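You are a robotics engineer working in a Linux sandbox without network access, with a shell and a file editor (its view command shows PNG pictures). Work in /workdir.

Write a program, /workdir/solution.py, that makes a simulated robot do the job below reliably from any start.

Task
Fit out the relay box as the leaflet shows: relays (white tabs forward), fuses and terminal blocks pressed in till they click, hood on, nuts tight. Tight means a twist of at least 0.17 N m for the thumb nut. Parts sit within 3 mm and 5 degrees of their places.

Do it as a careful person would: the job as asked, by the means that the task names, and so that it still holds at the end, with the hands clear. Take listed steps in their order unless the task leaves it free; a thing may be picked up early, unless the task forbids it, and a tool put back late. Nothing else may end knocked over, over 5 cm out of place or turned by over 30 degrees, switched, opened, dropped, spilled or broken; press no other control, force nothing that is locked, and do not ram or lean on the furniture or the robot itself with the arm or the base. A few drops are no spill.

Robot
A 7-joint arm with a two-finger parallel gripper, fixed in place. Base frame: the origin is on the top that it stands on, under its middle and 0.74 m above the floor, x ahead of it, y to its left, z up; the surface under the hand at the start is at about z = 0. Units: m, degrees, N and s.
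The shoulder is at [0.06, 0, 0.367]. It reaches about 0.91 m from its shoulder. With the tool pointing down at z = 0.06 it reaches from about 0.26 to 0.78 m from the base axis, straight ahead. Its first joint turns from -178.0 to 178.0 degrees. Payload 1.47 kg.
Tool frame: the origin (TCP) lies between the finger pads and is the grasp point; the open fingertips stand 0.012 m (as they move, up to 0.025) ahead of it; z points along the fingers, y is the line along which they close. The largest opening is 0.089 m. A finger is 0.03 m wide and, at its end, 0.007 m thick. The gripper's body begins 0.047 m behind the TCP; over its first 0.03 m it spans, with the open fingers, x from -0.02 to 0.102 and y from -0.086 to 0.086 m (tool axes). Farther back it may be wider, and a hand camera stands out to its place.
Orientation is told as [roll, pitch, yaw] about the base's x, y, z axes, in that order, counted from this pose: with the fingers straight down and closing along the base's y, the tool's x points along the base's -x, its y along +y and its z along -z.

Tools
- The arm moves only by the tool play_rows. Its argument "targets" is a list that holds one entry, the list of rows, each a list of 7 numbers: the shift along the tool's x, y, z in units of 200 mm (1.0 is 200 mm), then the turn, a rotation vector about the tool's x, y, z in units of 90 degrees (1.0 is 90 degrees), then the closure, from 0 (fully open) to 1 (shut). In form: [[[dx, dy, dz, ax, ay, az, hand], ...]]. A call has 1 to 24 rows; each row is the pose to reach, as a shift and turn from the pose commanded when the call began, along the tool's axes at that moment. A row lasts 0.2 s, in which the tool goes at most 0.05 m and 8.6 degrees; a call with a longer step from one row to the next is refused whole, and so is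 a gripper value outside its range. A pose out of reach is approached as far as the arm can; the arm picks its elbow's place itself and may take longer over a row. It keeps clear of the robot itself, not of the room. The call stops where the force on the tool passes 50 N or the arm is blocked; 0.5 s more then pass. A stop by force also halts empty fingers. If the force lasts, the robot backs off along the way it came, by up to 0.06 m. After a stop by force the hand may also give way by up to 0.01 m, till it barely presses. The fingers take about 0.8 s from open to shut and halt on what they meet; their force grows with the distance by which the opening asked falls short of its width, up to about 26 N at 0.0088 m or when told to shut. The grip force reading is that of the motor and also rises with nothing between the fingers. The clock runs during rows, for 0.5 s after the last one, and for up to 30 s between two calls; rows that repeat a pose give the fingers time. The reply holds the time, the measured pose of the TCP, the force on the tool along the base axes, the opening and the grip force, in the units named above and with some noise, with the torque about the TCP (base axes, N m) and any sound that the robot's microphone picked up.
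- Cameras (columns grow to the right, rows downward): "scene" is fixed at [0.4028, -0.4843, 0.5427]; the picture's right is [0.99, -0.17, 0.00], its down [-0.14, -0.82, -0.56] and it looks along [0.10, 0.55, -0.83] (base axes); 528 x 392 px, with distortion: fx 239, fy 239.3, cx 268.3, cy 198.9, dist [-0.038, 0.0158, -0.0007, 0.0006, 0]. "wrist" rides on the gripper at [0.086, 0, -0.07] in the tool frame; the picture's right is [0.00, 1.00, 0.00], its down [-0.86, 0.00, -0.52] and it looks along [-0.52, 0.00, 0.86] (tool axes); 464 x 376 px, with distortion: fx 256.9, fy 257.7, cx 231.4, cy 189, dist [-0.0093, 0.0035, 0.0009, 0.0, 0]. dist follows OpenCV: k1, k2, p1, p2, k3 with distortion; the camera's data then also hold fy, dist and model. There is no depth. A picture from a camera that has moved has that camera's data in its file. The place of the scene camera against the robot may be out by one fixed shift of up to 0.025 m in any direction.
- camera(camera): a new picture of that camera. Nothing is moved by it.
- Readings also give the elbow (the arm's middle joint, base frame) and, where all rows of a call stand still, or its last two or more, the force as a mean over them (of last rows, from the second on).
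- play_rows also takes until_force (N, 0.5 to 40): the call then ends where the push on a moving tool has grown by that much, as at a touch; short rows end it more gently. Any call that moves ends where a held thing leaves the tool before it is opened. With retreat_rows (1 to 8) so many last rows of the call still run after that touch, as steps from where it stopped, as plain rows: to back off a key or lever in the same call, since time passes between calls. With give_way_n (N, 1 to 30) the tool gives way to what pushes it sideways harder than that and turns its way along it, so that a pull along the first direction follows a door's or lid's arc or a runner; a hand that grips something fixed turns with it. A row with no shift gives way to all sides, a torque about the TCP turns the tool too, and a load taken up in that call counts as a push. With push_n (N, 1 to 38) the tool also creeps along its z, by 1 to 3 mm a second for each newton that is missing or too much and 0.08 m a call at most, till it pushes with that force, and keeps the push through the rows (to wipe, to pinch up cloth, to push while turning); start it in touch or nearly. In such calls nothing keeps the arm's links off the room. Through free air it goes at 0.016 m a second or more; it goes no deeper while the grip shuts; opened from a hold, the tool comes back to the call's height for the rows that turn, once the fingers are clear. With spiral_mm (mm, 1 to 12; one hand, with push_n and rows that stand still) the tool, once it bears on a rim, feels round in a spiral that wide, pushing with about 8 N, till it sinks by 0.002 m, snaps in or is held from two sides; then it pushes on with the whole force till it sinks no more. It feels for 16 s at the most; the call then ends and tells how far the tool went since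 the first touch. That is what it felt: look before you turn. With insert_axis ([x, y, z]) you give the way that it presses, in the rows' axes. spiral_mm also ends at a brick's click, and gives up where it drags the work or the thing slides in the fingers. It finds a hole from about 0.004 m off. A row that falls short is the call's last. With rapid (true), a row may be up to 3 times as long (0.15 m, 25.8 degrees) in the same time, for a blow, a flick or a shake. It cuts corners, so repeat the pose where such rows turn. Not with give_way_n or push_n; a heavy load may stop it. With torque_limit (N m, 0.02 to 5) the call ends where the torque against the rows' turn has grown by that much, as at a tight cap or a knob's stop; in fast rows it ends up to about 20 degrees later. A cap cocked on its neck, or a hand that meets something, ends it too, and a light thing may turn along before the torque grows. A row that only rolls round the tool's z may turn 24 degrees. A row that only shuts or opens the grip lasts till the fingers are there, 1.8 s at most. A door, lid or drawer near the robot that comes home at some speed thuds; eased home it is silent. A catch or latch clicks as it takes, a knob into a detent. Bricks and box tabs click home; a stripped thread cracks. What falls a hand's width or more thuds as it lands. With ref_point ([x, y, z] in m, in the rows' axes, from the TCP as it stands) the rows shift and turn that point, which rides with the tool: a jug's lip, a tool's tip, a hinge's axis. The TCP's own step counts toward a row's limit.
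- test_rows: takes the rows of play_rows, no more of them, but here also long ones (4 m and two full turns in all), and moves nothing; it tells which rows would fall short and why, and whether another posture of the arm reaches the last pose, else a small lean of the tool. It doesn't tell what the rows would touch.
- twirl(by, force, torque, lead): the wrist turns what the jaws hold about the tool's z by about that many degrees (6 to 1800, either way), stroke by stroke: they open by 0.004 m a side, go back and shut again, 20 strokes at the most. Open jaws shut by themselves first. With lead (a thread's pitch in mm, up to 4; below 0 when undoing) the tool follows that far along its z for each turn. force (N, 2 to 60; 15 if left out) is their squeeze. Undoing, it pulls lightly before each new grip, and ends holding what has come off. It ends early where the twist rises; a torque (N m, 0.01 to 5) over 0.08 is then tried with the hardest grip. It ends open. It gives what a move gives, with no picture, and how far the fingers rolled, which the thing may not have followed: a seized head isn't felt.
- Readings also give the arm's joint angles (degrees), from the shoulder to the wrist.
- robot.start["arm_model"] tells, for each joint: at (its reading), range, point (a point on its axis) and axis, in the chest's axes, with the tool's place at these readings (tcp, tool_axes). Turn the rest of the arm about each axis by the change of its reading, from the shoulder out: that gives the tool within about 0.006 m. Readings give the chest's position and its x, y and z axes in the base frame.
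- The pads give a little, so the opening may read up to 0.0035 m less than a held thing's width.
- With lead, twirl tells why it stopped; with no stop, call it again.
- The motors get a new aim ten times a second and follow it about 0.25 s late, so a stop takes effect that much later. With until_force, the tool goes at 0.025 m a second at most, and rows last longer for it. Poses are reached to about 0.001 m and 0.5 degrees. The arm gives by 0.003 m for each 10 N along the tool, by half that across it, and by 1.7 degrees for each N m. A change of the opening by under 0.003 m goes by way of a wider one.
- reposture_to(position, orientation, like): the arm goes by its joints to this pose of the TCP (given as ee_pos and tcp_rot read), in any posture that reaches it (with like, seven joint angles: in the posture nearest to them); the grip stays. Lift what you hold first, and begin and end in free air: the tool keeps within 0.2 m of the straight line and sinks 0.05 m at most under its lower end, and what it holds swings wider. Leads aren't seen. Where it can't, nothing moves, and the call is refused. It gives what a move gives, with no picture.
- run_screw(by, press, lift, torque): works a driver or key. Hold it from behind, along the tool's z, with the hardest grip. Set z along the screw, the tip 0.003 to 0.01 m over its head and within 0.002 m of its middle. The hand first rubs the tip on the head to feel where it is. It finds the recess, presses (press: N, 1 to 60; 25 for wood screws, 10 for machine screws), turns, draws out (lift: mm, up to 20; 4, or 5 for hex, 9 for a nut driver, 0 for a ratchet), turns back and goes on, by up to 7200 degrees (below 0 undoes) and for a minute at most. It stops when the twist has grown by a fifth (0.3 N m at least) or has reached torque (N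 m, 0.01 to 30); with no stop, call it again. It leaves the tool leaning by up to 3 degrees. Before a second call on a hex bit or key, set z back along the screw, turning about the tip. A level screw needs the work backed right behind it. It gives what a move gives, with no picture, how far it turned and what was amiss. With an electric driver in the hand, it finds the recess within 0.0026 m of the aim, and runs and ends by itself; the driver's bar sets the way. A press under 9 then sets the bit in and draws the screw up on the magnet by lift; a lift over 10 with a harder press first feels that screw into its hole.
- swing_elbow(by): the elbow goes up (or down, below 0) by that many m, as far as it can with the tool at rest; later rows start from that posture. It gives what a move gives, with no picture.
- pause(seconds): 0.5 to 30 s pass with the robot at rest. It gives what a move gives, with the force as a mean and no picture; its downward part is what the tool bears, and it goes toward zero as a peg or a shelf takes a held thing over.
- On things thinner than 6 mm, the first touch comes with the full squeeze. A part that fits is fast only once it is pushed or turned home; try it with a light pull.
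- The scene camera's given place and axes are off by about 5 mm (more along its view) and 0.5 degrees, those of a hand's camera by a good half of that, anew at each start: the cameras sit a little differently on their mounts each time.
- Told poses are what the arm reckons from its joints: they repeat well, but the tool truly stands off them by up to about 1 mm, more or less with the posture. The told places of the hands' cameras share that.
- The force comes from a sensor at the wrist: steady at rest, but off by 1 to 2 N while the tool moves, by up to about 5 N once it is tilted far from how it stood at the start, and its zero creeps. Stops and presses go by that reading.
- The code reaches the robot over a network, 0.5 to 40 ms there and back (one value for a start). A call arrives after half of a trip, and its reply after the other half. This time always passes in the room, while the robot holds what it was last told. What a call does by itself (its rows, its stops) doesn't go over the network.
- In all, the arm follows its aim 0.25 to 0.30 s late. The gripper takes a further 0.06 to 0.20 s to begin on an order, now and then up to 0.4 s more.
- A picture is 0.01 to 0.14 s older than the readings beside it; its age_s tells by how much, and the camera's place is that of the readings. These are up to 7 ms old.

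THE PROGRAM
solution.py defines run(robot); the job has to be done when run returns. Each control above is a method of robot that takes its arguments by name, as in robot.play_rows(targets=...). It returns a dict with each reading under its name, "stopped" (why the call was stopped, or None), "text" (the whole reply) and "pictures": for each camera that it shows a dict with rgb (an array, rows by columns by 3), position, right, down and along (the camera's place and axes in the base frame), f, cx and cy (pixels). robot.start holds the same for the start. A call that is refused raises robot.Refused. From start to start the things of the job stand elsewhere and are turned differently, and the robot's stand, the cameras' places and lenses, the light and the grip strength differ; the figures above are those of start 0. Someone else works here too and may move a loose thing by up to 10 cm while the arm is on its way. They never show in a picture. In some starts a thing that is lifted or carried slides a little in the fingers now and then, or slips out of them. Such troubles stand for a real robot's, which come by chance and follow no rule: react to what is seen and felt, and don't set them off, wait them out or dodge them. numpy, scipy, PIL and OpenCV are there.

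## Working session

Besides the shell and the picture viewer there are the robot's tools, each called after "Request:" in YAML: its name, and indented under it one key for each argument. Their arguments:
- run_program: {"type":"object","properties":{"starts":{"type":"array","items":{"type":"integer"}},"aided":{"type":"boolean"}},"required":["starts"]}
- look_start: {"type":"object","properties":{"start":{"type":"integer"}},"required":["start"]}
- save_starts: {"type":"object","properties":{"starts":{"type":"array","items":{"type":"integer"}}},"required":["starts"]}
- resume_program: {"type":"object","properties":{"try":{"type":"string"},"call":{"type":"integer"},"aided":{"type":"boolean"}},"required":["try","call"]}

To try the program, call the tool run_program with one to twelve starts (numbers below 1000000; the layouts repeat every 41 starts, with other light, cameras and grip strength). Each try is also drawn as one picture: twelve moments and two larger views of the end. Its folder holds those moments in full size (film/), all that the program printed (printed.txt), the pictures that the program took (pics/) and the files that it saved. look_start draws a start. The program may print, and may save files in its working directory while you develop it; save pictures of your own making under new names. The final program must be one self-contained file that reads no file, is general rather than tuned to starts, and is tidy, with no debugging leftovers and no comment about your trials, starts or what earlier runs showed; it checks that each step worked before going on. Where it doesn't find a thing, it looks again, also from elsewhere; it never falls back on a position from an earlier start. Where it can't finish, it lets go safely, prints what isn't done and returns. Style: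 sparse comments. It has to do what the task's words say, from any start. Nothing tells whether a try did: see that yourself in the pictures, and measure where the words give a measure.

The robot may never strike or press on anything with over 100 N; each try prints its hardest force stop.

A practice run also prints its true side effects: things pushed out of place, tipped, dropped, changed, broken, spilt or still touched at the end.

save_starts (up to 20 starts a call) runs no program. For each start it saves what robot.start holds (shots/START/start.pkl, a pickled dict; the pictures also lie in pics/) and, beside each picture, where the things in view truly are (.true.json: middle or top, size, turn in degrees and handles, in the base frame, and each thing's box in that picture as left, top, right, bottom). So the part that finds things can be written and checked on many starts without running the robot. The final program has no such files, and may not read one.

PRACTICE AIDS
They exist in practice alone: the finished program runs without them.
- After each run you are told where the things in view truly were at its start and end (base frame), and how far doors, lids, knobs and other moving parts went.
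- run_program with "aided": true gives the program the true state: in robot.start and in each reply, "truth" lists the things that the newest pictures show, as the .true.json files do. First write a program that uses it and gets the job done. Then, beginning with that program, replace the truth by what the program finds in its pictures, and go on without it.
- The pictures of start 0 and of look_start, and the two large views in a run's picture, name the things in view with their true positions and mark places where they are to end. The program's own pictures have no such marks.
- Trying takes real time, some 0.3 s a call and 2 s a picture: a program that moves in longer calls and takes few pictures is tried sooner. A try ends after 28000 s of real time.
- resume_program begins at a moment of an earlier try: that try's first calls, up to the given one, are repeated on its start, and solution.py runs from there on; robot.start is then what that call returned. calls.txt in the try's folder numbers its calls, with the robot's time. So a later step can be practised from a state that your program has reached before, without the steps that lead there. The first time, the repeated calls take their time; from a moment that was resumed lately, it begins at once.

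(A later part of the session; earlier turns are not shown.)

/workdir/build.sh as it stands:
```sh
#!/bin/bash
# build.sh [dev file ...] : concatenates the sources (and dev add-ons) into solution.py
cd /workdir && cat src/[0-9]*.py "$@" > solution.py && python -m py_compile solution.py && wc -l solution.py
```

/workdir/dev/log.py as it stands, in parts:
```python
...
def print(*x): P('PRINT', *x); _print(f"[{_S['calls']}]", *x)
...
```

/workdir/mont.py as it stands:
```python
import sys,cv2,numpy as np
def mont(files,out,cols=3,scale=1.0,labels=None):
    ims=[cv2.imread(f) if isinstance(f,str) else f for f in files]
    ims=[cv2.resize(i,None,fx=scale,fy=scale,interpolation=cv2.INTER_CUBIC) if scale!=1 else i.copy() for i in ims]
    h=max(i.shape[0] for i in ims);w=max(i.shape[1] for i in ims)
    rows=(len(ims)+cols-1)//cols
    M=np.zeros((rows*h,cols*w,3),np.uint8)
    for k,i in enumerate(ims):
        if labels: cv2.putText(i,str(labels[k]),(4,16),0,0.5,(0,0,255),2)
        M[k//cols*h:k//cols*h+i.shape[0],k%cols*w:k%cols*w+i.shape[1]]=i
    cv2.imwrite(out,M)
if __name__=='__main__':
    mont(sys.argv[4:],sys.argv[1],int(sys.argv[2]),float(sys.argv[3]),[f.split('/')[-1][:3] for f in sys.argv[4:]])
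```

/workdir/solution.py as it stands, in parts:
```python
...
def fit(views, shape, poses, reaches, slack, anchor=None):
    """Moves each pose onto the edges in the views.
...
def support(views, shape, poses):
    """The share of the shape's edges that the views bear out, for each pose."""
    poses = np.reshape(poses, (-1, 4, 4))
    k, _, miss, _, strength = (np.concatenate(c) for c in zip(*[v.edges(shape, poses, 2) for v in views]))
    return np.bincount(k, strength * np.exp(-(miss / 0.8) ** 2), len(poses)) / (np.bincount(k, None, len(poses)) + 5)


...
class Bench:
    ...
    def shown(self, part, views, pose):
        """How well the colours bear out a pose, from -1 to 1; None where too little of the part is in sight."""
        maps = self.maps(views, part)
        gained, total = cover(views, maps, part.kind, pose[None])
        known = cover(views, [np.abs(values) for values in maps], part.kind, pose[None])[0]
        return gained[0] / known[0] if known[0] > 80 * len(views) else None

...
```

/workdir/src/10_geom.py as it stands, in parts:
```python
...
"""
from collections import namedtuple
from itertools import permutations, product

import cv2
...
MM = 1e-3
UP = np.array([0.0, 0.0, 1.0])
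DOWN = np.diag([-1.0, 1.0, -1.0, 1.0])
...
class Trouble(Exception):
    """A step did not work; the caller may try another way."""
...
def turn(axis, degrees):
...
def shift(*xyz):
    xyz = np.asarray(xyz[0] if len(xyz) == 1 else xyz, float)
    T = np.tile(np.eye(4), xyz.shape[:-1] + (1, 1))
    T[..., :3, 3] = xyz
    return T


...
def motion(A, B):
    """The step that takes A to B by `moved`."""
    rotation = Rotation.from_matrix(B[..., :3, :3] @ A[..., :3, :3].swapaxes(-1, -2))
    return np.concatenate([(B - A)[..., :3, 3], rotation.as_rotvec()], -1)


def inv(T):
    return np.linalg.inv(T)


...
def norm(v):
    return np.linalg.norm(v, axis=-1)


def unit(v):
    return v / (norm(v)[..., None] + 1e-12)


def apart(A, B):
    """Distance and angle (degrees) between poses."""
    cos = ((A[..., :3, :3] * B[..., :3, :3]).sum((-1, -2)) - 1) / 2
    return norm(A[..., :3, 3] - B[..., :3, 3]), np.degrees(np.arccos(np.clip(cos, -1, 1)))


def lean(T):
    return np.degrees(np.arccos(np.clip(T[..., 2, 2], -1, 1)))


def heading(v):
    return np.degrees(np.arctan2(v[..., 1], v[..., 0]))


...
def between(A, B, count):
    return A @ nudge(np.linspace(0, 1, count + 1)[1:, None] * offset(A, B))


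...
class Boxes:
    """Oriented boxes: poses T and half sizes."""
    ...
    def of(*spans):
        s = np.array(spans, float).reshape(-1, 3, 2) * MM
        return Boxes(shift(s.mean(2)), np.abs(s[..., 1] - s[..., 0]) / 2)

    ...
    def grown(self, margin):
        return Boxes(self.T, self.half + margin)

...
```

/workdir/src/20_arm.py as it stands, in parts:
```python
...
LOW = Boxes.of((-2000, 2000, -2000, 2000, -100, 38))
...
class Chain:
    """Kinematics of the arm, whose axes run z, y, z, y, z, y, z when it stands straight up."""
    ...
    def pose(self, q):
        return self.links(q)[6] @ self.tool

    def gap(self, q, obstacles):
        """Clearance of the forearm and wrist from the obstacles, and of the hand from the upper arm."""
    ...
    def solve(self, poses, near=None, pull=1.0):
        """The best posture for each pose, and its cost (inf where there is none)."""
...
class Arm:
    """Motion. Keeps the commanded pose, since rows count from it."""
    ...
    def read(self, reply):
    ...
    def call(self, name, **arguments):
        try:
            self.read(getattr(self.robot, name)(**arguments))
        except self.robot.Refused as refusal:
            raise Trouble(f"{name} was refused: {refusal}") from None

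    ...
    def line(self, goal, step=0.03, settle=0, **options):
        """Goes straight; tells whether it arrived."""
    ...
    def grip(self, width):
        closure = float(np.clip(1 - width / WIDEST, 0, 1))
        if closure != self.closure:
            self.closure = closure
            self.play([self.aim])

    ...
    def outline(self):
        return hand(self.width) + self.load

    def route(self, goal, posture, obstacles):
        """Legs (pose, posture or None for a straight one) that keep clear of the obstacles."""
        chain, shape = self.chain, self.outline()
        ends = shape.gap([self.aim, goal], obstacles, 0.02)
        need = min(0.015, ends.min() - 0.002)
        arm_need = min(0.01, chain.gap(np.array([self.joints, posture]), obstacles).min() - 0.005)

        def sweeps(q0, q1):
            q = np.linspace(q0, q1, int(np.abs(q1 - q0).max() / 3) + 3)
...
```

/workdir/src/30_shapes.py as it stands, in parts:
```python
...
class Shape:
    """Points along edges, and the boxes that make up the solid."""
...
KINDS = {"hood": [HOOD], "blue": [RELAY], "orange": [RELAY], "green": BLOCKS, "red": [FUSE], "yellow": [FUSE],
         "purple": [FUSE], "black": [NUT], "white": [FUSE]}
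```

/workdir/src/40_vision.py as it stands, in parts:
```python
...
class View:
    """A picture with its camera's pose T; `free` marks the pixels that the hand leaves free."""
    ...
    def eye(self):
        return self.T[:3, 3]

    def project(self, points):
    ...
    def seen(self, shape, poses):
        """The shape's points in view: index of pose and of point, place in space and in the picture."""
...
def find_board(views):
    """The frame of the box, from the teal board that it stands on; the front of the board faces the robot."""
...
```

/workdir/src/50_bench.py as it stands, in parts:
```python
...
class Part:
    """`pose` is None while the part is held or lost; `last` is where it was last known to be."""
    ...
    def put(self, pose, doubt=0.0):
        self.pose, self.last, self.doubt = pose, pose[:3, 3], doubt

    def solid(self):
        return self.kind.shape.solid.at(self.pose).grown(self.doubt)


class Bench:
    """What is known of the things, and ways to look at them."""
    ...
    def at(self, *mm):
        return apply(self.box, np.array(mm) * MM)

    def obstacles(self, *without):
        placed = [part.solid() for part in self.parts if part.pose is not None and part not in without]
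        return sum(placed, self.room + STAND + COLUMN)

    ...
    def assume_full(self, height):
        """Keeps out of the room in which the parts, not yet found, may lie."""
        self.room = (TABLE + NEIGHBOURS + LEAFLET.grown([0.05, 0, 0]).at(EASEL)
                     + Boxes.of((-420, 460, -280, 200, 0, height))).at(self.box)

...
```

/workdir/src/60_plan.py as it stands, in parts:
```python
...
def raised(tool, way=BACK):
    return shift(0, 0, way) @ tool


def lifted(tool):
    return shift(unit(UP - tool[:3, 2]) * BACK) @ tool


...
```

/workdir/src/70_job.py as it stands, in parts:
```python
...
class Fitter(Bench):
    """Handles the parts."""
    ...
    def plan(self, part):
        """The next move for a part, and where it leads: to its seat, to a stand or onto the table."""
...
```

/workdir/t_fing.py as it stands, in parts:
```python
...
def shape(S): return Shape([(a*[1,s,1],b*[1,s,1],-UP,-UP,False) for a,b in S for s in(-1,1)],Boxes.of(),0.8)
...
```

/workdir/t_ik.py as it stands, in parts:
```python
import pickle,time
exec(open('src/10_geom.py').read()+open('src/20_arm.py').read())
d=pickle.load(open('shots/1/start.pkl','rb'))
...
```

```bash
cd /workdir && grep -v ' pic ' runs/011_start0/log.txt | awk -F'[][ ]' '$2>=765' | cut -c1-250 | head -50; grep -E 'in hand|proud|shown' runs/011_start0/log.txt | cut -c1-120
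```

```text
[771 1200s]   locate hood hood q0.51 [-245.1   25.    65.4] lean 0 2 {'hood': 2.18}
[771 1200s] PLAN hood hood seat c4 w11+8 tilt 0/0 [-245.1   25.    65.4] -> [ 0. 17. 87.]
[774 1205s]   shown hood hood 0.97 [-1.1  1.1 -0.   0.   0.  -0.2]
[776 1208s]      play_rows {'until_force': 4} [-246.7   25.2   84. ] F [ 0.4 -0.2  0.9] w18.8    
[778 1211s]   took w12.0 [ 0.   0.   0.2  0.1 -0.1 -0.2]
[782 1215s]   in hand [ 2.2 -0.1 -3.2  1.5  0.2  0.1] w12.0
[784 1220s]      play_rows {'until_force': 3} [ -2.   16.8 117.3] F [ 0.2 -0.2 -0.8] w12.0    
[785 1238s]      play_rows {'push_n': 8, 'spiral_mm': 4} [ -3.   17.1 102.8] F [ -0.5 -14.6   9.1] w12.3   [-0.0023, 0.0011, -0.0016] 
[785 1238s]   proud 0.5 off [-0.7  0.   0.5  0.8 -0.6  1. ]
[793 1251s]   locate black nut q0.68 [-161.3 -161.7   17.3] lean 0 2 {'nut': 2.38}
[793 1251s] PLAN black nut seat c6 w24+8 tilt 0/0 [-161.3 -161.7   17.3] -> [-87.  17.  85.]
[798 1260s]   shown black nut 0.59 [ 0.  -0.2  0.  -0.   0.   0. ]
[800 1264s]      play_rows {'until_force': 4} [-160.4 -161.5   38.5] F [ 0.3 -0.1  0.9] w32.5    
[802 1266s]   took w25.3 [ 0.1  0.   0.6 -0.1  0.1 -0.1]
[804 1268s] REFUSED reposture_to it found no way there; nothing moved
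[804 1268s] PRINT black nut: reposture_to was refused: it found no way there; nothing moved
[805 1268s] REFUSED reposture_to it found no way there; nothing moved
[805 1268s] Traceback (most recent call last):
<run_path>.Trouble: reposture_to was refused: it found no way there; nothing moved
[805 1268s] END cpu 132 ['yellow fuse', 'purple fuse', 'black nut', 'black nut', 'white fuse']
[29 68s]   shown blue relay 1.0 [-0.2 -0.1 -0.  -0.  -0.   0.3]
[37 80s]   in hand [-0.6  0.  -0.3  0.  -1.  -0. ] w16.0
[40 90s]   proud -0.0 off [ 0.4 -0.3 -0.  -0.6  0.3 -0.2]
[52 107s]   shown blue relay 0.86 [ 0.6 -0.6 -0.   0.   0.   0.2]
[60 118s]   in hand [-0.8 -0.1  0.2  0.  -0.9 -0. ] w16.0
[63 125s]   proud 0.3 off [ 0.3 -0.2  0.3 -0.5  0.3  0.1]
[73 138s]   shown orange relay 0.85 [-0.  -0.   0.   0.  -0.  -0.1]
[81 148s]   in hand [-1.4  0.   0.8  0.   2.2  0. ] w16.0
[84 156s]   proud -1.6 off [ 0.1 -1.2 -1.6  0.2  0.1  0.3]
[96 173s]   shown orange relay 0.84 [-0.3  0.4 -0.   0.  -0.   0.3]
[104 183s]   in hand [-1.4  0.1  1.6 -0.1  0.7  0. ] w16.0
[107 190s]   proud -2.4 off [ 0.3 -1.1 -2.4 -0.2 -0.2  0.4]
[123 210s]   shown red fuse 0.99 [ 0.4 -0.2 -0.   0.   0.  -0.1]
[131 223s]   in hand [-2.8  0.   3.  -0.2  2.9  0. ] w27.9
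[134 234s]   proud 0.2 off [ 3.8 -1.1  0.2  0.3 -0.5  0.3]
[141 243s]   shown red fuse 1.0 [-0.9 -0.3  0.  -0.  -0.   0.5]
[149 253s]   in hand [-2.4 -0.   2.2 -0.2 -1.2 -0. ] w11.6
[152 261s]   proud -2.5 off [ 0.6 -1.4 -2.5  0.4 -0.1  0.2]
[164 279s]   shown yellow fuse 0.99 [ 0.2 -0.1 -0.   0.  -0.   0.2]
[172 290s]   in hand [-2.3  0.1  2.2  0.1  0.9 -0. ] w27.9
[187 310s]   shown yellow fuse 1.0 [-0.3  0.7 -0.   0.   0.   0. ]
[213 348s]   shown yellow fuse 1.0 [ 0.3  0.2 -0.   0.   0.   0. ]
[239 385s]   shown yellow fuse 1.0 [ 0.7  0.2 -0.   0.   0.   0. ]
[265 422s]   shown yellow fuse 1.0 [-0.3  0.3 -0.   0.   0.   0.1]
[293 465s]   shown yellow fuse 1.0 [-0.5  0.4  0.   0.   0.  -0.1]
[319 503s]   shown yellow fuse 1.0 [-0.4  0.4 -0.   0.   0.   0.1]
[345 540s]   shown yellow fuse 1.0 [-0.   0.7 -0.   0.   0.   0.1]
[367 574s]   shown purple fuse 0.92 [ 0.3 -0.3 -0.  -0.   0.   0.2]
[375 587s]   in hand [-3.3 -0.1  3.7 -0.1  3.7  0. ] w27.6
[378 597s]   proud -0.9 off [-4.1  1.5 -0.9 -0.  -0.8 -0.5]
[385 606s]   shown purple fuse -0.97 [-0.   0.9 -0.  -0.  -0.  -0. ]
[397 626s]   shown purple fuse 0.33 [ 0.4 -0.6  0.  -0.  -0.   0.1]
[423 667s]   shown purple fuse 0.96 [ 0.2 -0.1 -0.   0.   0.   0.2]
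[451 708s]   shown purple fuse 1.0 [ 0.6  0.7 -0.  -0.  -0.  -0. ]
[477 745s]   shown purple fuse 1.0 [ 0.3  0.2 -0.   0.   0.   0. ]
[503 785s]   shown purple fuse 0.96 [ 0.1 -0.6 -0.   0.  -0.  -0.1]
[529 824s]   shown purple fuse 1.0 [-0.4 -0.6 -0.   0.  -0.  -0.1]
[552 861s]   shown white fuse 0.93 [-0.1 -0.4 -0.  -0.   0.  -0.1]
[580 905s]   shown white fuse -0.46 [ 0.1  0.2 -0.   0.  -0.  -0.1]
[594 924s]   shown white fuse -0.46 [-0.2 -0.4 -0.   0.  -0.   0. ]
[608 945s]   shown white fuse -0.46 [ 0.2  0.  -0.   0.  -0.   0. ]
[622 965s]   shown white fuse 0.05 [ 0.4  0.3  0.   0.  -0.  -0.1]
[636 982s]   shown white fuse -0.44 [ 0.3  0.1  0.   0.  -0.  -0.2]
[650 1002s]   shown white fuse -0.44 [-0.2 -0.4 -0.   0.  -0.   0.1]
[664 1022s]   shown white fuse -0.46 [-0.4 -0.2 -0.   0.  -0.  -0. ]
[674 1038s]   shown green 4 0.99 [ 0.1 -0.1 -0.   0.  -0.   0.3]
[680 1046s]   in hand [-1.9 -0.   1.1  0.  -0.6 -0. ] w13.1
[683 1052s]   proud -1.8 off [-2.2  0.2 -1.8  0.3  0.5 -0.1]
[693 1070s]   shown green 6 1.0 [-0.4 -0.2 -0.  -0.   0.  -0. ]
[701 1082s]   in hand [-0.6 -0.   0.5 -0.  -0.5  0. ] w12.7
[704 1088s]   proud -0.7 off [-1.   0.  -0.7 -0.2  0.7  0.4]
[714 1104s]   shown green 3 1.0 [-0.2 -0.1 -0.   0.   0.   0. ]
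[722 1114s]   in hand [-2.1 -0.   1.6 -0.   0.   0. ] w13.1
[725 1120s]   proud -1.5 off [-2.1  0.3 -1.5  0.1  0.1  0. ]
[737 1138s]   shown green 5 1.0 [-0.2  0.1 -0.  -0.  -0.  -0.2]
[745 1148s]   in hand [-0.4 -0.   0.3 -0.2 -0.6  0. ] w13.1
[748 1169s]   proud -0.3 off [-1.8 -0.7 -0.3  0.4 -0.5  0.1]
[753 1174s]   shown green 5 0.94 [-0.9 -0.2 -0.   0.  -0.   0.1]
[761 1185s]   in hand [-0.6  0.   0.  -0.3  1.   0. ] w12.7
[764 1190s]   proud 0.1 off [-0.2  0.   0.1 -0.4 -0.8 -0.1]
[774 1205s]   shown hood hood 0.97 [-1.1  1.1 -0.   0.   0.  -0.2]
[782 1215s]   in hand [ 2.2 -0.1 -3.2  1.5  0.2  0.1] w12.0
[785 1238s]   proud 0.5 off [-0.7  0.   0.5  0.8 -0.6  1. ]
[798 1260s]   shown black nut 0.59 [ 0.  -0.2  0.  -0.   0.   0. ]
```

```bash
cd /workdir && grep -nE '^ *(19[1-6]|80[2-5])\b' runs/011_start0/calls.txt | cut -c1-420; tail -5 runs/011_start7/calls.txt | cut -c1-300; cat > rd.py <<'E'
from lib import *
def load(run):
    f=open(f'/workdir/runs/{run}/data.pkl','rb'); out=dict(view=[],plan=[],held=[],stock=[])
    while True:
        try: k,v=pickle.load(f)
        except Exception: break
        out[k].append(v)
    return out
def view(p,tool=True):
    p['rgb']=cv2.imdecode(np.frombuffer(p['png'],np.uint8),1)
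    return View(p,p['tool'] if tool else np.eye(4),p['camera'],p['width'])
KN={k.name:k for ks in KINDS.values() for k in ks}
class A: pass
def fitter(d,state):
    st=d['stock'][0]; b=Fitter.__new__(Fitter); b.box=state['box']; b.room=Boxes(*st['room']); b.clutter=Boxes(*st['clutter']); b.grey=st['grey']; b.camera=st['camera']; b.parts=[]
    b.arm=Arm.__new__(Arm); b.arm.chain=Chain(st['model'],np.array([0,0,.367])); b.arm.load=Boxes.of()
    for c,k,T,doubt,seat in state['parts']:
        p=Part(c); p.kind=KN[k]; p.seat=seat; b.parts.append(p)
        if T is not None: p.put(T,doubt)
    return b
E
cat > t_held.py <<'E'
from rd import *
d=load(sys.argv[1]); ims=[]
for h in d['held']:
    v=view(d['view'][h['n']],False); k=KN[h['kind']]; T=h['prior']
    c=v.project(T[:3,3]); o=np.clip(v.image,0,255).astype(np.uint8)[:,:,::-1]; s=3.2; r=np.array([42,58])
    M=np.array([[s,0,-(c[0]-r[0])*s],[0,s,-(c[1]-r[1])*s]],float)
    o=cv2.warpAffine(o,M,(int(2*r[0]*s),int(2*r[1]*s)),flags=cv2.INTER_CUBIC)
    for q in (v.seen(k.shape,T[None])[3]-c+r)*s: cv2.circle(o,(int(q[0]*16),int(q[1]*16)),16,(255,0,255),-1,cv2.LINE_AA,4)
    ims.append(o)
sel=[int(a) for a in sys.argv[2:]] or range(len(ims))
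mont([ims[i] for i in sel],'v/m.png',5,1,list(sel))
E
python t_held.py 011_start0 0 3 4 5 6 7 8 9 10 13
```

```text
191:191 315.9 s play_rows
192:192 317.2 s play_rows
193:193 318.7 s reposture_to
194:194 320.9 s play_rows
195:195 326.2 s play_rows
196:196 327.9 s play_rows
50 104.1 s camera
51 105.2 s play_rows
52 107.6 s play_rows
53 108.8 s play_rows
54 110.5 s play_rows
```

View /workdir/v/m.png

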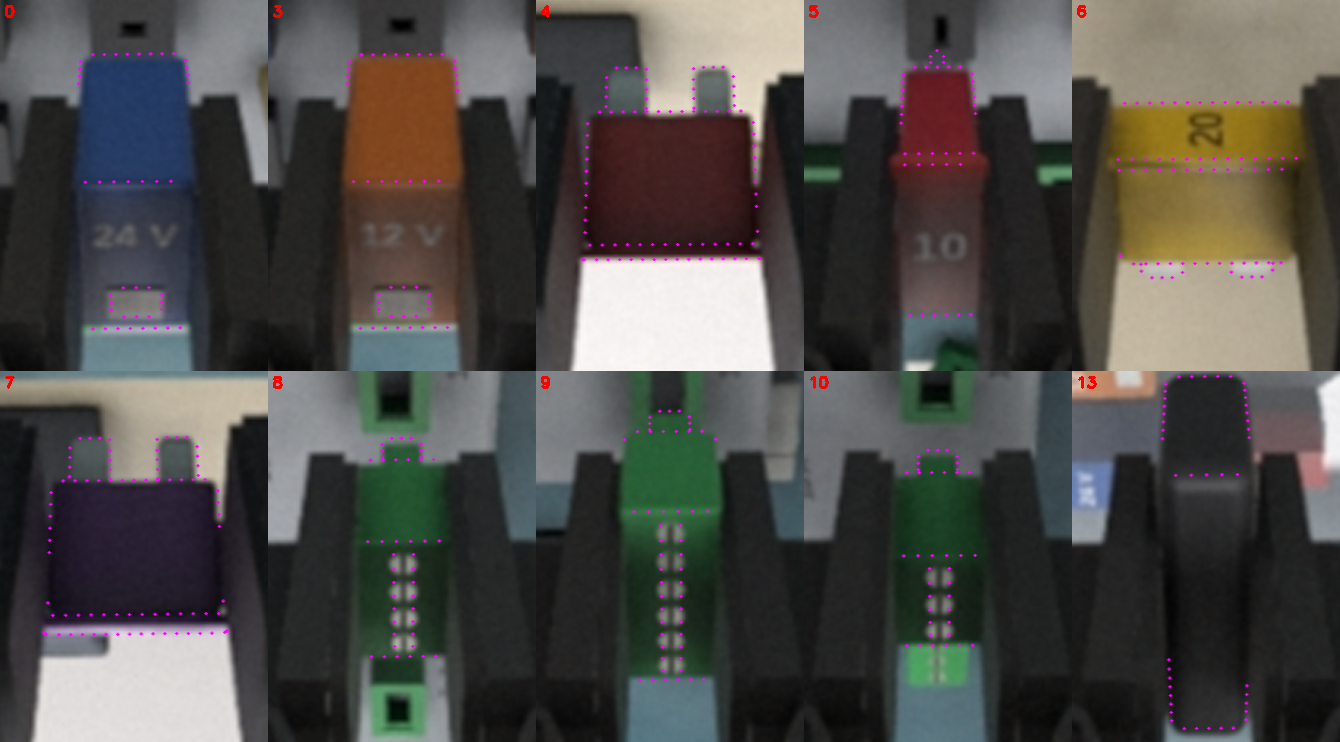

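```bash
cd /workdir && cat > t_route.py <<'E'
from rd import *
d=load(sys.argv[1]); st=[p for p in d['plan'] if p['call']==int(sys.argv[2])][0]; b=fitter(d,st); p=b.parts[st['part']]
m,where=b.plan(p); arm=b.arm; a=lifted(p.pose@m.grasp); print(where,'first',m.first,'second',m.second)
arm.aim=a; arm.joints=arm.chain.solve(a,m.first,10)[0][0]; arm.width=m.width; held=inv(m.grasp); arm.load=p.kind.shape.solid.at(held).grown(MM); p.pose=None
g=raised(m.goal@m.grasp); print('from',a[:3,3]*1e3,arm.joints,'to',g[:3,3]*1e3,'ends',arm.outline().gap([a,g],b.obstacles(),.02)*1e3, arm.chain.gap(np.array([arm.joints,m.second]),b.obstacles())*1e3)
for n,legs in enumerate(arm.route(g,m.second,b.obstacles())):
    print('route')
    for T,q in legs: print('   ',T[:3,3]*1e3,'tilt %.0f'%lean(T@DOWN),q)
    if n>1: break
E
python t_route.py 011_start0 182; python t_route.py 011_start0 793; grep PLAN runs/011_start7/log.txt; python t_route.py 011_start7 $(grep PLAN runs/011_start7/log.txt | tail -1 | sed 's/^\[\([0-9]*\).*/\1/')
```

```text
stand first [-40.71  48.01  -0.54  95.8    2.98  78.3    2.  ] second [  4.63  50.08  -4.44 116.15  58.02 -33.85 -14.  ]
from [ 365.76 -252.56   67.04] [-40.59  45.14  -0.56  99.72   3.05  77.25   2.  ] to [ 623.21 -170.21   79.28] ends [20.  11.6] [86.52 57.96]
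route
    [ 365.76 -252.56  170.  ] tilt 42 None
    [ 467.85 -198.38  280.21] tilt 0 [-25.94   0.     0.   125.     0.    55.   -18.  ]
    [ 623.21 -170.21  170.  ] tilt 45 [  8.94  36.91  -7.68 116.09  80.06 -28.19 -38.  ]
    [ 623.21 -170.21   79.28] tilt 45 None
route
    [ 365.76 -252.56  220.  ] tilt 42 None
    [ 623.21 -170.21  220.  ] tilt 45 [ 13.26  31.87 -12.91 110.61 102.2  -26.25 -62.  ]
    [ 623.21 -170.21   79.28] tilt 45 None
route
    [ 365.76 -252.56  280.  ] tilt 42 None
    [ 623.21 -170.21  280.  ] tilt 45 [ -7.45  26.07  10.92 105.11 107.95 -37.38 -78.  ]
    [ 623.21 -170.21   79.28] tilt 45 None
seat first [  21.04   16.85  -38.41  153.6  -140.99  -16.64   54.  ] second [ -0.91   6.33   8.32 144.32  -1.96  29.4   -6.  ]
from [273.79 -21.63  77.74] [  21.04   16.85  -38.42  153.6  -140.99  -16.64   54.  ] to [452.52  52.45 145.45] ends [20. 20.] [ 88.89 130.32]
route
    [273.79 -21.63 130.  ] tilt 0 None
    [452.52  52.45 145.45] tilt 0 [ -0.91   6.33   8.32 144.32  -1.96  29.4   -6.  ]
[22 59s] PLAN blue relay seat c4 w16+8 tilt 0/0 [323.   18.1  30. ] -> [54. 43. 51.]
[47 98s] PLAN blue relay seat c6 w16+8 tilt 0/0 [ -81.9 -170.8   30.2] -> [-54.  43.  51.]
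seat first [ -85.88    9.94   44.28  158.77  152.9   -15.67 -142.  ] second [-29.6    8.4    2.62 150.12  -1.04  21.46 -26.  ]
from [ 172.54 -142.79   91.24] [ -85.9     9.94   44.29  158.76  152.89  -15.67 -142.  ] to [ 388.72 -166.1   112.11] ends [ 9.52 15.41] [ 27.01 101.45]
```

```bash
cd /workdir && cat > dev/repost.py <<'E'


def run(robot):
    import pickle
    b = Bench(robot); arm = b.arm; ch = arm.chain; pictures = robot.start["pictures"]
    _, b.box = find_board([View(pictures["scene"]), View(pictures["wrist"], arm.pose, b.camera, arm.width)])
    b.assume_full(85); b.room = b.room.grown(0.01); ob = b.obstacles(); arm.grip(0.025); shape = arm.outline()
    rng = np.random.default_rng(int(robot.start['ee_pos'][0] * 1e4) % 1000); out = []; done = 0
    while done < 110 and len(out) < 400:
        p = b.at(rng.uniform(-350, 420), rng.uniform(-300, 150), rng.uniform(130, 220))
        T = shift(p) @ turn('z', rng.uniform(0, 360)) @ turn('y', rng.choice([0, 0, 30, 45, 55, -30, -45, -55])) @ DOWN
        (q,), (c,) = ch.solve(T, arm.joints, rng.choice([0, 1]))
        if c > 15 or ch.gap(q, ob) < 0.01: continue
        path = np.linspace(arm.joints, q, 40); P = ch.pose(path)
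        if shape.gap(P, ob, 0.02).min() < 0.015 or ch.gap(path, ob).min() < 0.0: continue
        q0 = arm.joints.copy(); t0 = arm.reply['time_s']
        rpy = Rotation.from_matrix((T @ DOWN)[:3, :3]).as_euler("xyz", degrees=True)
        try:
            arm.call("reposture_to", position=T[:3, 3].tolist(), orientation=rpy.tolist(), like=q.tolist()); r = arm.stopped; done += 1
        except Trouble as e: r = str(e)
        out.append((q0, q, arm.joints.copy(), r, arm.reply['time_s'] - t0))
    pickle.dump(dict(out=out, model=robot.start['arm_model'], box=b.box), open('rep.pkl', 'wb'))
    print(len(out), done)
E
./build.sh dev/repost.py
```

```text
1593 solution.py
```

Request:
run_program:
  starts: [0,7,6,10]

```text
start 0: the program ran to its end; ended at 358 s after 111 calls; force stops 0; side effects: none; picture: runs/012_start0/film.png
truly, at the start (base frame, m): clear hood middle [0.346, 0.17, 0.044], turned -45.0 degrees; blue relay middle [0.662, -0.035, 0.026], turned 177.0 degrees; orange relay middle [0.618, -0.335, 0.026], turned -103.0 degrees; orange relay middle [0.711, -0.156, 0.026], turned -33.0 degrees; blue relay middle [0.627, 0.019, 0.026], turned 101.0 degrees; red fuse middle [0.529, -0.373, 0.005], turned 128.0 degrees; yellow fuse middle [0.326, -0.013, 0.013], turned 62.0 degrees; purple fuse middle [0.484, -0.308, 0.005], turned 109.0 degrees; white fuse middle [0.766, -0.149, 0.013], turned -156.0 degrees; six-way terminal block middle [0.659, -0.382, 0.021], turned 41.0 degrees; three-way terminal block middle [0.566, -0.335, 0.021], turned 160.0 degrees; five-way terminal block middle [0.717, -0.33, 0.021], turned 133.0 degrees; four-way terminal block middle [0.365, -0.093, 0.021], turned 103.0 degrees; thumb nut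 middle [0.315, -0.101, 0.009], turned -64.0 degrees; thumb nut middle [0.274, -0.022, 0.015], turned 48.0 degrees; relay kit board middle [0.488, -0.035, 0.009], turned -45.0 degrees
truly, at the end (base frame, m): clear hood middle [0.346, 0.17, 0.044], turned -45.0 degrees; blue relay middle [0.662, -0.035, 0.026], turned 177.0 degrees; orange relay middle [0.618, -0.335, 0.026], turned -103.0 degrees; orange relay middle [0.711, -0.156, 0.026], turned -33.0 degrees; blue relay middle [0.627, 0.019, 0.026], turned 101.0 degrees; red fuse middle [0.529, -0.373, 0.005], turned 128.0 degrees; yellow fuse middle [0.326, -0.013, 0.013], turned 62.0 degrees; purple fuse middle [0.484, -0.308, 0.005], turned 109.0 degrees; white fuse middle [0.766, -0.149, 0.013], turned -156.0 degrees; six-way terminal block middle [0.659, -0.382, 0.021], turned 41.0 degrees; three-way terminal block middle [0.566, -0.335, 0.021], turned 160.0 degrees; five-way terminal block middle [0.717, -0.33, 0.021], turned 133.0 degrees; four-way terminal block middle [0.365, -0.093, 0.021], turned 103.0 degrees; thumb nut middle [0.315, -0.101, 0.009], turned -64.0 degrees; thumb nut middle [0.274, -0.022, 0.015], turned 48.0 degrees; relay box base middle [0.502, -0.021, 0.047], turned -45.0 degrees
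110 110

start 7: the program ran to its end; ended at 376 s after 113 calls; force stops 0; side effects: none; picture: runs/012_start7/film.png
truly, at the start (base frame, m): clear hood middle [0.38, 0.011, 0.044], turned -95.0 degrees; blue relay middle [0.169, -0.138, 0.026], turned -145.0 degrees; orange relay middle [0.254, -0.595, 0.026], turned 79.0 degrees; orange relay middle [0.447, -0.415, 0.026], turned 178.0 degrees; blue relay middle [0.358, -0.543, 0.026], turned -166.0 degrees; red fuse middle [0.34, -0.363, 0.013], turned 12.0 degrees; yellow fuse middle [0.432, -0.532, 0.013], turned -23.0 degrees; purple fuse middle [0.149, -0.381, 0.009], turned 9.0 degrees; white fuse middle [0.435, -0.61, 0.013], turned 77.0 degrees; six-way terminal block middle [0.276, -0.405, 0.021], turned 68.0 degrees; three-way terminal block middle [0.115, -0.446, 0.009], turned -5.0 degrees; five-way terminal block middle [0.232, -0.29, 0.021], turned 142.0 degrees; four-way terminal block middle [0.182, -0.261, 0.021], turned -134.0 degrees; thumb nut middle [0.282, -0.066, 0.015], turned -50.0 degrees; thumb nut middle [0.24, 0.045, 0.015], turned -90.0 degrees; relay box base middle [0.34, -0.22, 0.047], turned -90.0 degrees
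truly, at the end (base frame, m): clear hood middle [0.38, 0.011, 0.044], turned -95.0 degrees; blue relay middle [0.169, -0.138, 0.026], turned -145.0 degrees; orange relay middle [0.254, -0.595, 0.026], turned 79.0 degrees; orange relay middle [0.447, -0.415, 0.026], turned 178.0 degrees; blue relay middle [0.358, -0.543, 0.026], turned -166.0 degrees; red fuse middle [0.34, -0.363, 0.013], turned 12.0 degrees; yellow fuse middle [0.432, -0.532, 0.013], turned -23.0 degrees; purple fuse middle [0.149, -0.381, 0.009], turned 9.0 degrees; white fuse middle [0.435, -0.61, 0.013], turned 77.0 degrees; six-way terminal block middle [0.276, -0.405, 0.021], turned 68.0 degrees; three-way terminal block middle [0.115, -0.446, 0.009], turned -5.0 degrees; five-way terminal block middle [0.232, -0.29, 0.021], turned 142.0 degrees; four-way terminal block middle [0.182, -0.261, 0.021], turned -134.0 degrees; thumb nut middle [0.282, -0.066, 0.015], turned -50.0 degrees; thumb nut middle [0.24, 0.045, 0.015], turned -90.0 degrees; relay box leaflet middle [0.588, -0.22, 0.133], turned -90.0 degrees
112 110

start 6: the simulator could not run this start; take another

start 10: the program ran to its end; ended at 347 s after 111 calls; force stops 0; side effects: none; picture: runs/012_start10/film.png
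truly, at the start (base frame, m): clear hood middle [0.267, 0.334, 0.044], turned 49.0 degrees; blue relay middle [0.559, 0.074, 0.026], turned -51.0 degrees; orange relay middle [0.411, -0.253, 0.008], turned 16.0 degrees; orange relay middle [0.74, -0.129, 0.026], turned -166.0 degrees; blue relay middle [0.532, -0.153, 0.026], turned 22.0 degrees; red fuse middle [0.393, -0.06, 0.013], turned -43.0 degrees; yellow fuse middle [0.276, 0.121, 0.013], turned 36.0 degrees; purple fuse middle [0.618, -0.231, 0.013], turned 70.0 degrees; white fuse middle [0.291, 0.032, 0.013], turned 179.0 degrees; six-way terminal block middle [0.695, -0.281, 0.007], turned -133.0 degrees; three-way terminal block middle [0.616, -0.038, 0.017], turned -74.0 degrees; five-way terminal block middle [0.344, -0.033, 0.021], turned -10.0 degrees; four-way terminal block middle [0.698, -0.104, 0.021], turned -69.0 degrees; thumb nut middle [0.272, -0.137, 0.007], turned -34.0 degrees; thumb nut middle [0.217, 0.125, 0.015], turned -150.0 degrees; address label middle [0.696, -0.393, 0.075], turned -45.0 degrees
truly, at the end (base frame, m): clear hood middle [0.267, 0.334, 0.044], turned 49.0 degrees; blue relay middle [0.559, 0.074, 0.026], turned -51.0 degrees; orange relay middle [0.411, -0.253, 0.008], turned 16.0 degrees; orange relay middle [0.74, -0.129, 0.026], turned -166.0 degrees; blue relay middle [0.532, -0.153, 0.026], turned 22.0 degrees; red fuse middle [0.393, -0.06, 0.013], turned -43.0 degrees; yellow fuse middle [0.276, 0.121, 0.013], turned 36.0 degrees; purple fuse middle [0.618, -0.231, 0.013], turned 70.0 degrees; white fuse middle [0.291, 0.032, 0.013], turned 179.0 degrees; six-way terminal block middle [0.695, -0.281, 0.007], turned -133.0 degrees; three-way terminal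 block middle [0.616, -0.038, 0.017], turned -74.0 degrees; five-way terminal block middle [0.344, -0.033, 0.021], turned -10.0 degrees; four-way terminal block middle [0.698, -0.104, 0.021], turned -69.0 degrees; thumb nut middle [0.272, -0.137, 0.007], turned -34.0 degrees; thumb nut middle [0.217, 0.125, 0.015], turned -150.0 degrees; address label middle [0.696, -0.393, 0.075], turned -45.0 degrees
110 110
```

```bash
cd /workdir && cat > t_rep.py <<'E'
from lib import *
for s in (0,7,10):
    d=pickle.load(open(f'runs/012_start{s}/rep.pkl','rb')); ch=Chain(d['model'],np.array([0,0,.367]))
    dev=np.array([np.abs(q-r).max() for q0,q,r,m,t in d['out'] if m is None]); print(s,'dev from like',np.percentile(dev,[50,75,90,97,100]).round(0), set(str(o[3])[:70] for o in d['out']))
    for q0,q,r,m,t in d['out']:
        if m or np.abs(q-r).max()>60: print('  ',q0.round(),q.round(),r.round() if not m else m[:50],'%.1fs'%t)
    way=np.array([np.abs(q0-r).max() for q0,q,r,m,t in d['out'] if m is None]); T=np.array([o[4] for o in d['out'] if o[3] is None]); f=np.polyfit(way,T,1); print('time fit',f,'resid',np.percentile(T-np.polyval(f,way),[5,50,95,100]))
    corr=[]
    for q0,q,r,m,t in d['out']:
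        p=ch.pose(np.linspace(q0,r if not m else q,30))[:,:3,3]; a,b=p[0],p[-1]; foot=a+np.clip((p-a)@(b-a)/(norm(b-a)**2+1e-9),0,1)[:,None]*(b-a)
        corr.append((norm(p-foot).max(),min(a[2],b[2])-p[:,2].min(),t-np.polyval(f,np.abs(q0-r).max()),bool(m)))
    print([tuple(np.round(c,2).tolist()) for c in corr if c[0]>.19 or c[1]>.045 or c[3] or c[2]>1])
E
python t_rep.py
```

```text
0 dev from like [ 1.  2.  4.  6. 10.] {'None'}
time fit [0.02 0.92] resid [-0.16 -0.07  0.7   0.76]
[(0.2, 0.0, 0.73, 0.0), (0.19, 0.0, 0.71, 0.0), (0.11, 0.06, -0.07, 0.0), (0.08, 0.06, -0.06, 0.0), (0.39, 0.0, -0.03, 0.0), (0.07, 0.05, -0.21, 0.0)]
7 dev from like [ 1.  3.  5.  8. 10.] {'None', 'reposture_to was refused: it found no way there; nothing moved'}
   [ -82.   30.   -0.   97.    0.   52. -131.] [-97. -11.  83. 170.  99. -18. -26.] reposture_to was refused: it found no way there; n 0.0s
   [ -36.   16.  -13.  146.  -94.  -29. -141.] [ -26.    3.  -60.  147.   60.   36. -122.] reposture_to was refused: it found no way there; n 0.0s
time fit [0.02 1.06] resid [-0.28 -0.15  0.63  0.78]
[(0.24, 0.0, -1.06, 1.0), (0.25, 0.0, -0.17, 0.0), (0.23, 0.0, -0.08, 0.0), (0.13, 0.0, -1.06, 1.0)]
10 dev from like [ 1.  2.  4.  8. 20.] {'None'}
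time fit [0.02 0.88] resid [-0.14 -0.05  0.54  0.76]
[(0.22, 0.0, 0.69, 0.0), (0.2, 0.0, -0.09, 0.0), (0.22, 0.0, 0.76, 0.0), (0.2, 0.03, 0.05, 0.0), (0.19, 0.01, 0.09, 0.0), (0.23, 0.01, -0.05, 0.0), (0.2, 0.01, -0.04, 0.0)]
```

```bash
cd /workdir
python - <<'E'
s=open('src/20_arm.py').read()
a=s.index("    def route(self")
s=s[:a]+'''    def route(self, goal, posture, obstacles, refused):
        """Legs (pose, posture or None for a straight one) that keep clear of the obstacles."""
        chain, shape = self.chain, self.outline()
        need = min(0.015, shape.gap([self.aim, goal], obstacles, 0.02).min() / 2)
        arm_need = min(0.01, chain.gap(np.array([self.joints, posture]), obstacles).min() - 0.005)

        def sweeps(q0, q1):
            if any(np.abs(np.r_[q0, q1] - pair).max() < 8 for pair in refused):
                return False
            q = np.linspace(q0, q1, int(np.abs(q1 - q0).max() / 3) + 3)
            T = chain.pose(q)
            p, a, b = T[:, :3, 3], T[0, :3, 3], T[-1, :3, 3]
            foot = a + np.clip((p - a) @ (b - a) / (norm(b - a) ** 2 + 1e-9), 0, 1)[:, None] * (b - a)
            return (norm(p - foot).max() < 0.18 and p[:, 2].min() > min(a[2], b[2]) - 0.04
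                    and shape.gap(T, obstacles + LOW, 0.02).min() > max(need, 0.012) and chain.gap(q, obstacles).min() > arm_need)

        def gates(pose, q):
            """Poses in free air from which a straight move leads to this one."""
            found, outward = [(pose, q)], unit((pose[:3, 3] - chain.points[0]) * [1, 1, 0])
            for height, away in ((0.13, 0), (0.18, 0), (0.15, 0.07), (0.24, 0), (0.2, -0.08), (0.22, 0.12), (0.08, 0.12), (0.32, 0.04)):
                T = shift(away * outward + max(height - pose[2, 3], 0) * UP) @ pose
                (near,), (cost,) = chain.solve(T, q, 20)
                if (norm((T - pose)[:3, 3]) > 0.01 and cost < 35 and chain.gap(near, obstacles) > arm_need
                        and shape.gap(between(pose, T, 10), obstacles, 0.02).min() > need):
                    found.append((T, near))
            return found

        way, angle = apart(self.aim, goal)
        if angle < 40 and way < 0.2 and np.abs(posture - self.joints).max() < 45 and not refused:
            if shape.gap(between(self.aim, goal, 12), obstacles, 0.02).min() > need:
                return [(goal, None)]
        pairs = sorted(product(enumerate(gates(self.aim, self.joints)), enumerate(gates(goal, posture))),
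                       key=lambda pair: pair[0][0] + pair[1][0])
        for detour in [None, *product((0.5, 0.1, 0.9), ((0, 125, 55), (15, 110, 60), (-10, 110, 50)))]:
            for (i, (a, qa)), (j, (b, qb)) in pairs[::1 if detour is None else 3]:
                path = [qa, qb]
                if detour:
                    share, (shoulder, elbow, wrist) = detour
                    bearing = heading((a + share * (b - a))[:3, 3] - chain.points[0])
                    path.insert(1, np.array([bearing, shoulder, 0, elbow, 0, wrist, qa[6] + share * (qb[6] - qa[6])]))
                if all(sweeps(q0, q1) for q0, q1 in zip(path, path[1:])):
                    return [(a, None)] * (i > 0) + [(chain.pose(q), q) for q in path[1:-1]] + [(b, qb)] + [(goal, None)] * (j > 0)
        raise Trouble("no clear way")

    def travel(self, goal, posture, obstacles):
        """Goes through free air to a pose."""
        refused = []
        for _ in range(12):
            for pose, q in self.route(goal, posture, obstacles, refused):
                pair, arrived = np.r_[self.joints, posture if q is None else q], False
                if q is None:
                    arrived = self.line(pose, 0.04, settle=1)
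                else:
                    rpy = Rotation.from_matrix((pose @ DOWN)[:3, :3]).as_euler("xyz", degrees=True)
                    self.stopped = None
                    with suppress(Trouble):
                        self.call("reposture_to", position=pose[:3, 3].tolist(), orientation=rpy.tolist(), like=q.tolist())
                        arrived = not self.stopped and apart(self.pose, pose)[0] < 0.004
                        self.aim = (pose if arrived else self.pose).copy()
                if self.stopped:
                    raise Trouble(self.stopped)
                if not arrived:
                    refused.append(pair if q is not None else 0 * pair)
                    break
            else:
                return
        raise Trouble("no clear way")


'''
open('src/20_arm.py','w').write(s)
s=open('src/10_geom.py').read().replace("from collections import namedtuple\n","from collections import namedtuple\nfrom contextlib import suppress\n")
open('src/10_geom.py','w').write(s)
s=open('t_route.py').read()
s=s[:s.index('for n,legs')]+'''R=[]
for n in range(3):
    t=time.time(); legs=arm.route(g,m.second,b.obstacles(),R); print('route %.1f'%(time.time()-t)); q0=arm.joints
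    for T,q in legs:
        print('   ',T[:3,3]*1e3,'tilt %.0f'%lean(T@DOWN),q)
        if q is None: q0=arm.chain.solve(T,q0,20)[0][0]
        else: pair=np.r_[q0,q]; q0=q
    R.append(pair)
'''
open('t_route.py','w').write(s)
E
export OMP_NUM_THREADS=1 OPENBLAS_NUM_THREADS=1
python t_route.py 011_start0 182; python t_route.py 011_start7 47
cat > t_there.py <<'E'
from rd import *
d=load('011_start0')
for p in d['view']:
    if 'take' in p['who']:
        st=[s for s in d['plan'] if s['call']<p['call']][-1]; b=fitter(d,st); part=b.parts[st['part']]; v=view(p)
        T=fit([v],part.kind.shape,part.pose,(4,3,2,2),(7e-4,7e-4,1e-5,1e-4,1e-4,0.01),part.pose)[0]
        fake=shift(np.random.default_rng(0).normal(size=(8,3))*[.015,.015,0])@part.pose; F=fit([v],part.kind.shape,fake,(4,3,2,2),(7e-4,7e-4,1e-5,1e-4,1e-4,0.01),fake)
        print(p['call'],part,'%.2f'%b.shown(part,[v],T),support([v],part.kind.shape,T),support([v],part.kind.shape,F).max().round(2),end=' | ')
E
python t_there.py
```

```text
stand first [-40.71  48.01  -0.54  95.8    2.98  78.3    2.  ] second [  4.63  50.08  -4.44 116.15  58.02 -33.85 -14.  ]
from [ 365.76 -252.56   67.04] [-40.59  45.14  -0.56  99.72   3.05  77.25   2.  ] to [ 623.21 -170.21   79.28] ends [20.  11.6] [86.52 57.96]
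route 0.0
    [ 365.76 -252.56  130.  ] tilt 42 None
    [ 623.21 -170.21  180.  ] tilt 45 [ 10.11  35.77  -8.92 115.36  83.94 -27.43 -42.  ]
    [ 623.21 -170.21   79.28] tilt 45 None
route 0.1
    [ 365.76 -252.56  130.  ] tilt 42 None
    [ 623.21 -170.21  240.  ] tilt 45 [ -0.92  29.13   3.64 109.4  100.2  -33.35 -66.  ]
    [ 623.21 -170.21   79.28] tilt 45 None
route 0.1
    [ 419.73 -297.14  150.  ] tilt 42 None
    [ 623.21 -170.21  180.  ] tilt 45 [ 10.11  35.77  -8.92 115.36  83.94 -27.43 -42.  ]
    [ 623.21 -170.21   79.28] tilt 45 None
seat first [ -85.88    9.94   44.28  158.77  152.9   -15.67 -142.  ] second [-29.6    8.4    2.62 150.12  -1.04  21.46 -26.  ]
from [ 172.54 -142.79   91.24] [ -85.9     9.94   44.29  158.76  152.89  -15.67 -142.  ] to [ 388.72 -166.1   112.11] ends [ 9.52 15.41] [ 27.01 101.45]
route 0.1
    [ 215.87 -197.77  150.  ] tilt 0 None
    [ 388.72 -166.1   112.11] tilt 0 [-29.6    8.4    2.62 150.12  -1.04  21.46 -26.  ]
route 0.1
    [ 215.87 -197.77  150.  ] tilt 0 None
    [ 388.72 -166.1   180.  ] tilt 0 [-18.38  -3.97  -8.52 148.93  -1.02  34.97 -26.  ]
    [ 388.72 -166.1   112.11] tilt 0 None
route 0.1
    [ 246.82 -237.04  220.  ] tilt 0 None
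    [ 388.72 -166.1   112.11] tilt 0 [-29.6    8.4    2.62 150.12  -1.04  21.46 -26.  ]
29 blue relay 1.00 [0.63] 0.15 | 52 blue relay 0.86 [0.66] 0.64 | 73 orange relay 0.85 [0.73] 0.24 | 96 orange relay 0.84 [0.65] 0.52 | 123 red fuse 0.99 [0.8] 0.47 | 141 red fuse 1.00 [0.59] 0.19 | 164 yellow fuse 0.99 [0.72] 0.71 | 187 yellow fuse 1.00 [0.65] 0.54 | 213 yellow fuse 1.00 [0.61] 0.55 | 239 yellow fuse 1.00 [0.61] 0.57 | 265 yellow fuse 1.00 [0.67] 0.57 | 293 yellow fuse 1.00 [0.73] 0.61 | 319 yellow fuse 1.00 [0.66] 0.57 | 345 yellow fuse 1.00 [0.69] 0.58 | 367 purple fuse 0.92 [0.78] 0.41 | 385 purple fuse -0.97 [0.2] 0.32 | 397 purple fuse 0.33 [0.21] 0.28 | 423 purple fuse 0.96 [0.69] 0.69 | 451 purple fuse 1.00 [0.5] 0.31 | 477 purple fuse 1.00 [0.53] 0.3 | 503 purple fuse 0.96 [0.77] 0.74 | 529 purple fuse 1.00 [0.55] 0.54 | 552 white fuse 0.93 [0.59] 0.57 | 580 white fuse -0.46 [0.7] 0.69 | 594 white fuse -0.46 [0.73] 0.73 | 608 white fuse -0.46 [0.73] 0.72 | 622 white fuse 0.05 [0.69] 0.45 | 636 white fuse -0.44 [0.68] 0.47 | 650 white fuse -0.44 [0.71] 0.7 | 664 white fuse -0.46 [0.68] 0.67 | 674 green 4 0.99 [0.72] 0.47 | 693 green 6 1.00 [0.72] 0.39 | 714 green 3 1.00 [0.69] 0.45 | 737 green 5 1.00 [0.76] 0.41 | 753 green 5 0.94 [0.66] 0.43 | 774 hood hood 0.97 [0.6] 0.54 | 798 black nut 0.59 [0.67] 0.64 | 
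```

```bash
cd /workdir && grep -v ' pic ' runs/011_start0/log.txt | awk -F'[][ ]' '$2>=376 && $2<=402' | cut -c1-200; cat > t_pic.py <<'E'
from rd import *
d=load(sys.argv[1]); ims=[]; L=[]
for c in map(int,sys.argv[2:]):
    p=[p for p in d['view'] if p['call']>=c][0]; v=view(p); im=np.clip(v.image,0,255).astype(np.uint8)[:,:,::-1].copy()
    st=[s for s in d['plan'] if s['call']<=p['call']]
    if st and 'take' in p['who']:
        b=fitter(d,st[-1]); part=b.parts[st[-1]['part']]
        for q in v.seen(part.kind.shape,part.pose[None])[3]: cv2.circle(im,(int(q[0]*16),int(q[1]*16)),8,(255,0,255),-1,cv2.LINE_AA,4)
    ims.append(im[40:330,70:394]); L.append(p['call'])
mont(ims,'v/m.png',4,1,L)
E
python t_pic.py 011_start0 385 388 397 580; cat > t_bias.py <<'E'
from rd import *
d=load('011_start0')
for h in d['held']:
    v=view(d['view'][h['n']],False); k=KN[h['kind']]; T=h['prior']; out=f"{h['colour']:7}"
    for bev in (0,.2,.4):
        sh=Shape.__new__(Shape); sh.__dict__=dict(k.shape.__dict__); sh.points=k.shape.points-bev*MM*(k.shape.left+k.shape.right)*(np.abs(k.shape.points)>k.half-.0012).sum(1,keepdims=True).clip(1,2).__sub__(1)*(np.abs(k.shape.points[:,2:])<k.half[2]+1e-4)
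        F=fit([v],sh,T,(4,3,2,1.5,1.5),(.003,.0003,.003,.01,.06,.005),T)[0]
        out+=f" {(motion(T,F)*np.repeat([1e3,57.3],3))[[0,2,4]].round(1)!s:18} s{support([v],sh,F)[0]:.2f}"
    print(out)
E
python t_bias.py
```

```text
[377 591s]      play_rows {'until_force': 3} [286.4 -20.   48.8] F [-0.2  0.   0. ] w27.6    
[378 597s]      play_rows {'push_n': 5, 'spiral_mm': 4} [282.4 -18.2  37.7] F [-0.4  0.2  0.6] w27.6 stopped in row 3: it sank and bears again, or is held from two sides; the commanded pose is now the
[378 597s]   proud -0.9 off [-4.1  1.5 -0.9 -0.  -0.8 -0.5]
[380 600s] PLAN purple fuse seat c6 w12+8 tilt 0/0 [315. -20.  28.] -> [18. -3. 48.]
[385 606s]   shown purple fuse -0.97 [-0.   0.9 -0.  -0.  -0.  -0. ]
[385 606s] PRINT purple fuse: it is no longer where it was
[390 611s]   locate purple fuse q0.45 [293.8 -18.4  12.6] lean 90 2 {'fuse': 1.88}
[392 617s]   locate purple fuse q0.39 [295.3 -19.6  15.4] lean 92 3 {'fuse': 1.5}
[392 617s] PLAN purple fuse stand c12 w28+8 tilt 57/35 [295.3 -19.6  15.4] -> [315. -20.  28.]
[397 626s]   shown purple fuse 0.33 [ 0.4 -0.6  0.  -0.  -0.   0.1]
[399 629s]      play_rows {'until_force': 4} [284.8 -18.4  36.4] F [-0.1  0.  -0.2] w35.9    
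[401 632s]   took w26.0 [ 0.5  0.   0.1  0.1 -0.   0. ]
blue    [-2.4  2.2  0.3]   s0.65 [-1.   0.7  0.3]   s0.71 [ 0.2 -0.5  0.3]   s0.75
blue    [-2.5  2.5  0.2]   s0.64 [-1.1  1.1  0.2]   s0.70 [ 0.1 -0.1  0.3]   s0.76
orange  [-1.3  0.8  0.6]   s0.65 [ 0.1 -0.7  0.6]   s0.71 [ 1.3 -1.8  0.7]   s0.76
orange  [-1.4  1.5  0.7]   s0.69 [ 0.  -0.   0.7]   s0.67 [ 1.3 -1.3  0.7]   s0.73
red     [-2.7  2.8  3. ]   s0.79 [-0.7  0.5  0.1]   s0.64 [ 0.8 -1.2 -2.3]   s0.63
red     [-1.7  1.4 -1.2]   s0.58 [-0.3 -0.1 -1. ]   s0.57 [ 1.2 -1.7 -0.8]   s0.55
yellow  [-2.6  2.5  0.7]   s0.75 [-0.5  0.4  1.1]   s0.71 [ 1.7 -1.9  1.2]   s0.66
purple  [-0.3  0.1  1.4]   s0.60 [ 3.1 -3.8  1.4]   s0.44 [ 2.2 -2.9  3.1]   s0.45
green   [-1.8  1.1 -0.6]   s0.75 [-0.8  0.1 -0.2]   s0.73 [ 0.4 -1.   0.2]   s0.68
green   [-1.   0.9 -0.3]   s0.59 [-0.6  0.5 -0.6]   s0.63 [-0.2  0.  -1.2]   s0.61
green   [-2.6  2.1  0.5]   s0.66 [-1.1  0.7  0.5]   s0.63 [-0.3 -0.2 -0.4]   s0.57
green   [-0.7  0.7 -0.6]   s0.76 [ 0.  -0.  -0.6]   s0.77 [ 0.4 -0.6 -1.2]   s0.79
green   [-1.7  1.   0.3]   s0.72 [-0.5 -0.1  0.7]   s0.76 [ 0.1 -0.7  0.6]   s0.73
hood    [-0.6  0.7 -0.4]   s0.46 [-1.3  0.5 -0.2]   s0.41 [-0.8  0.  -0.2]   s0.39
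```

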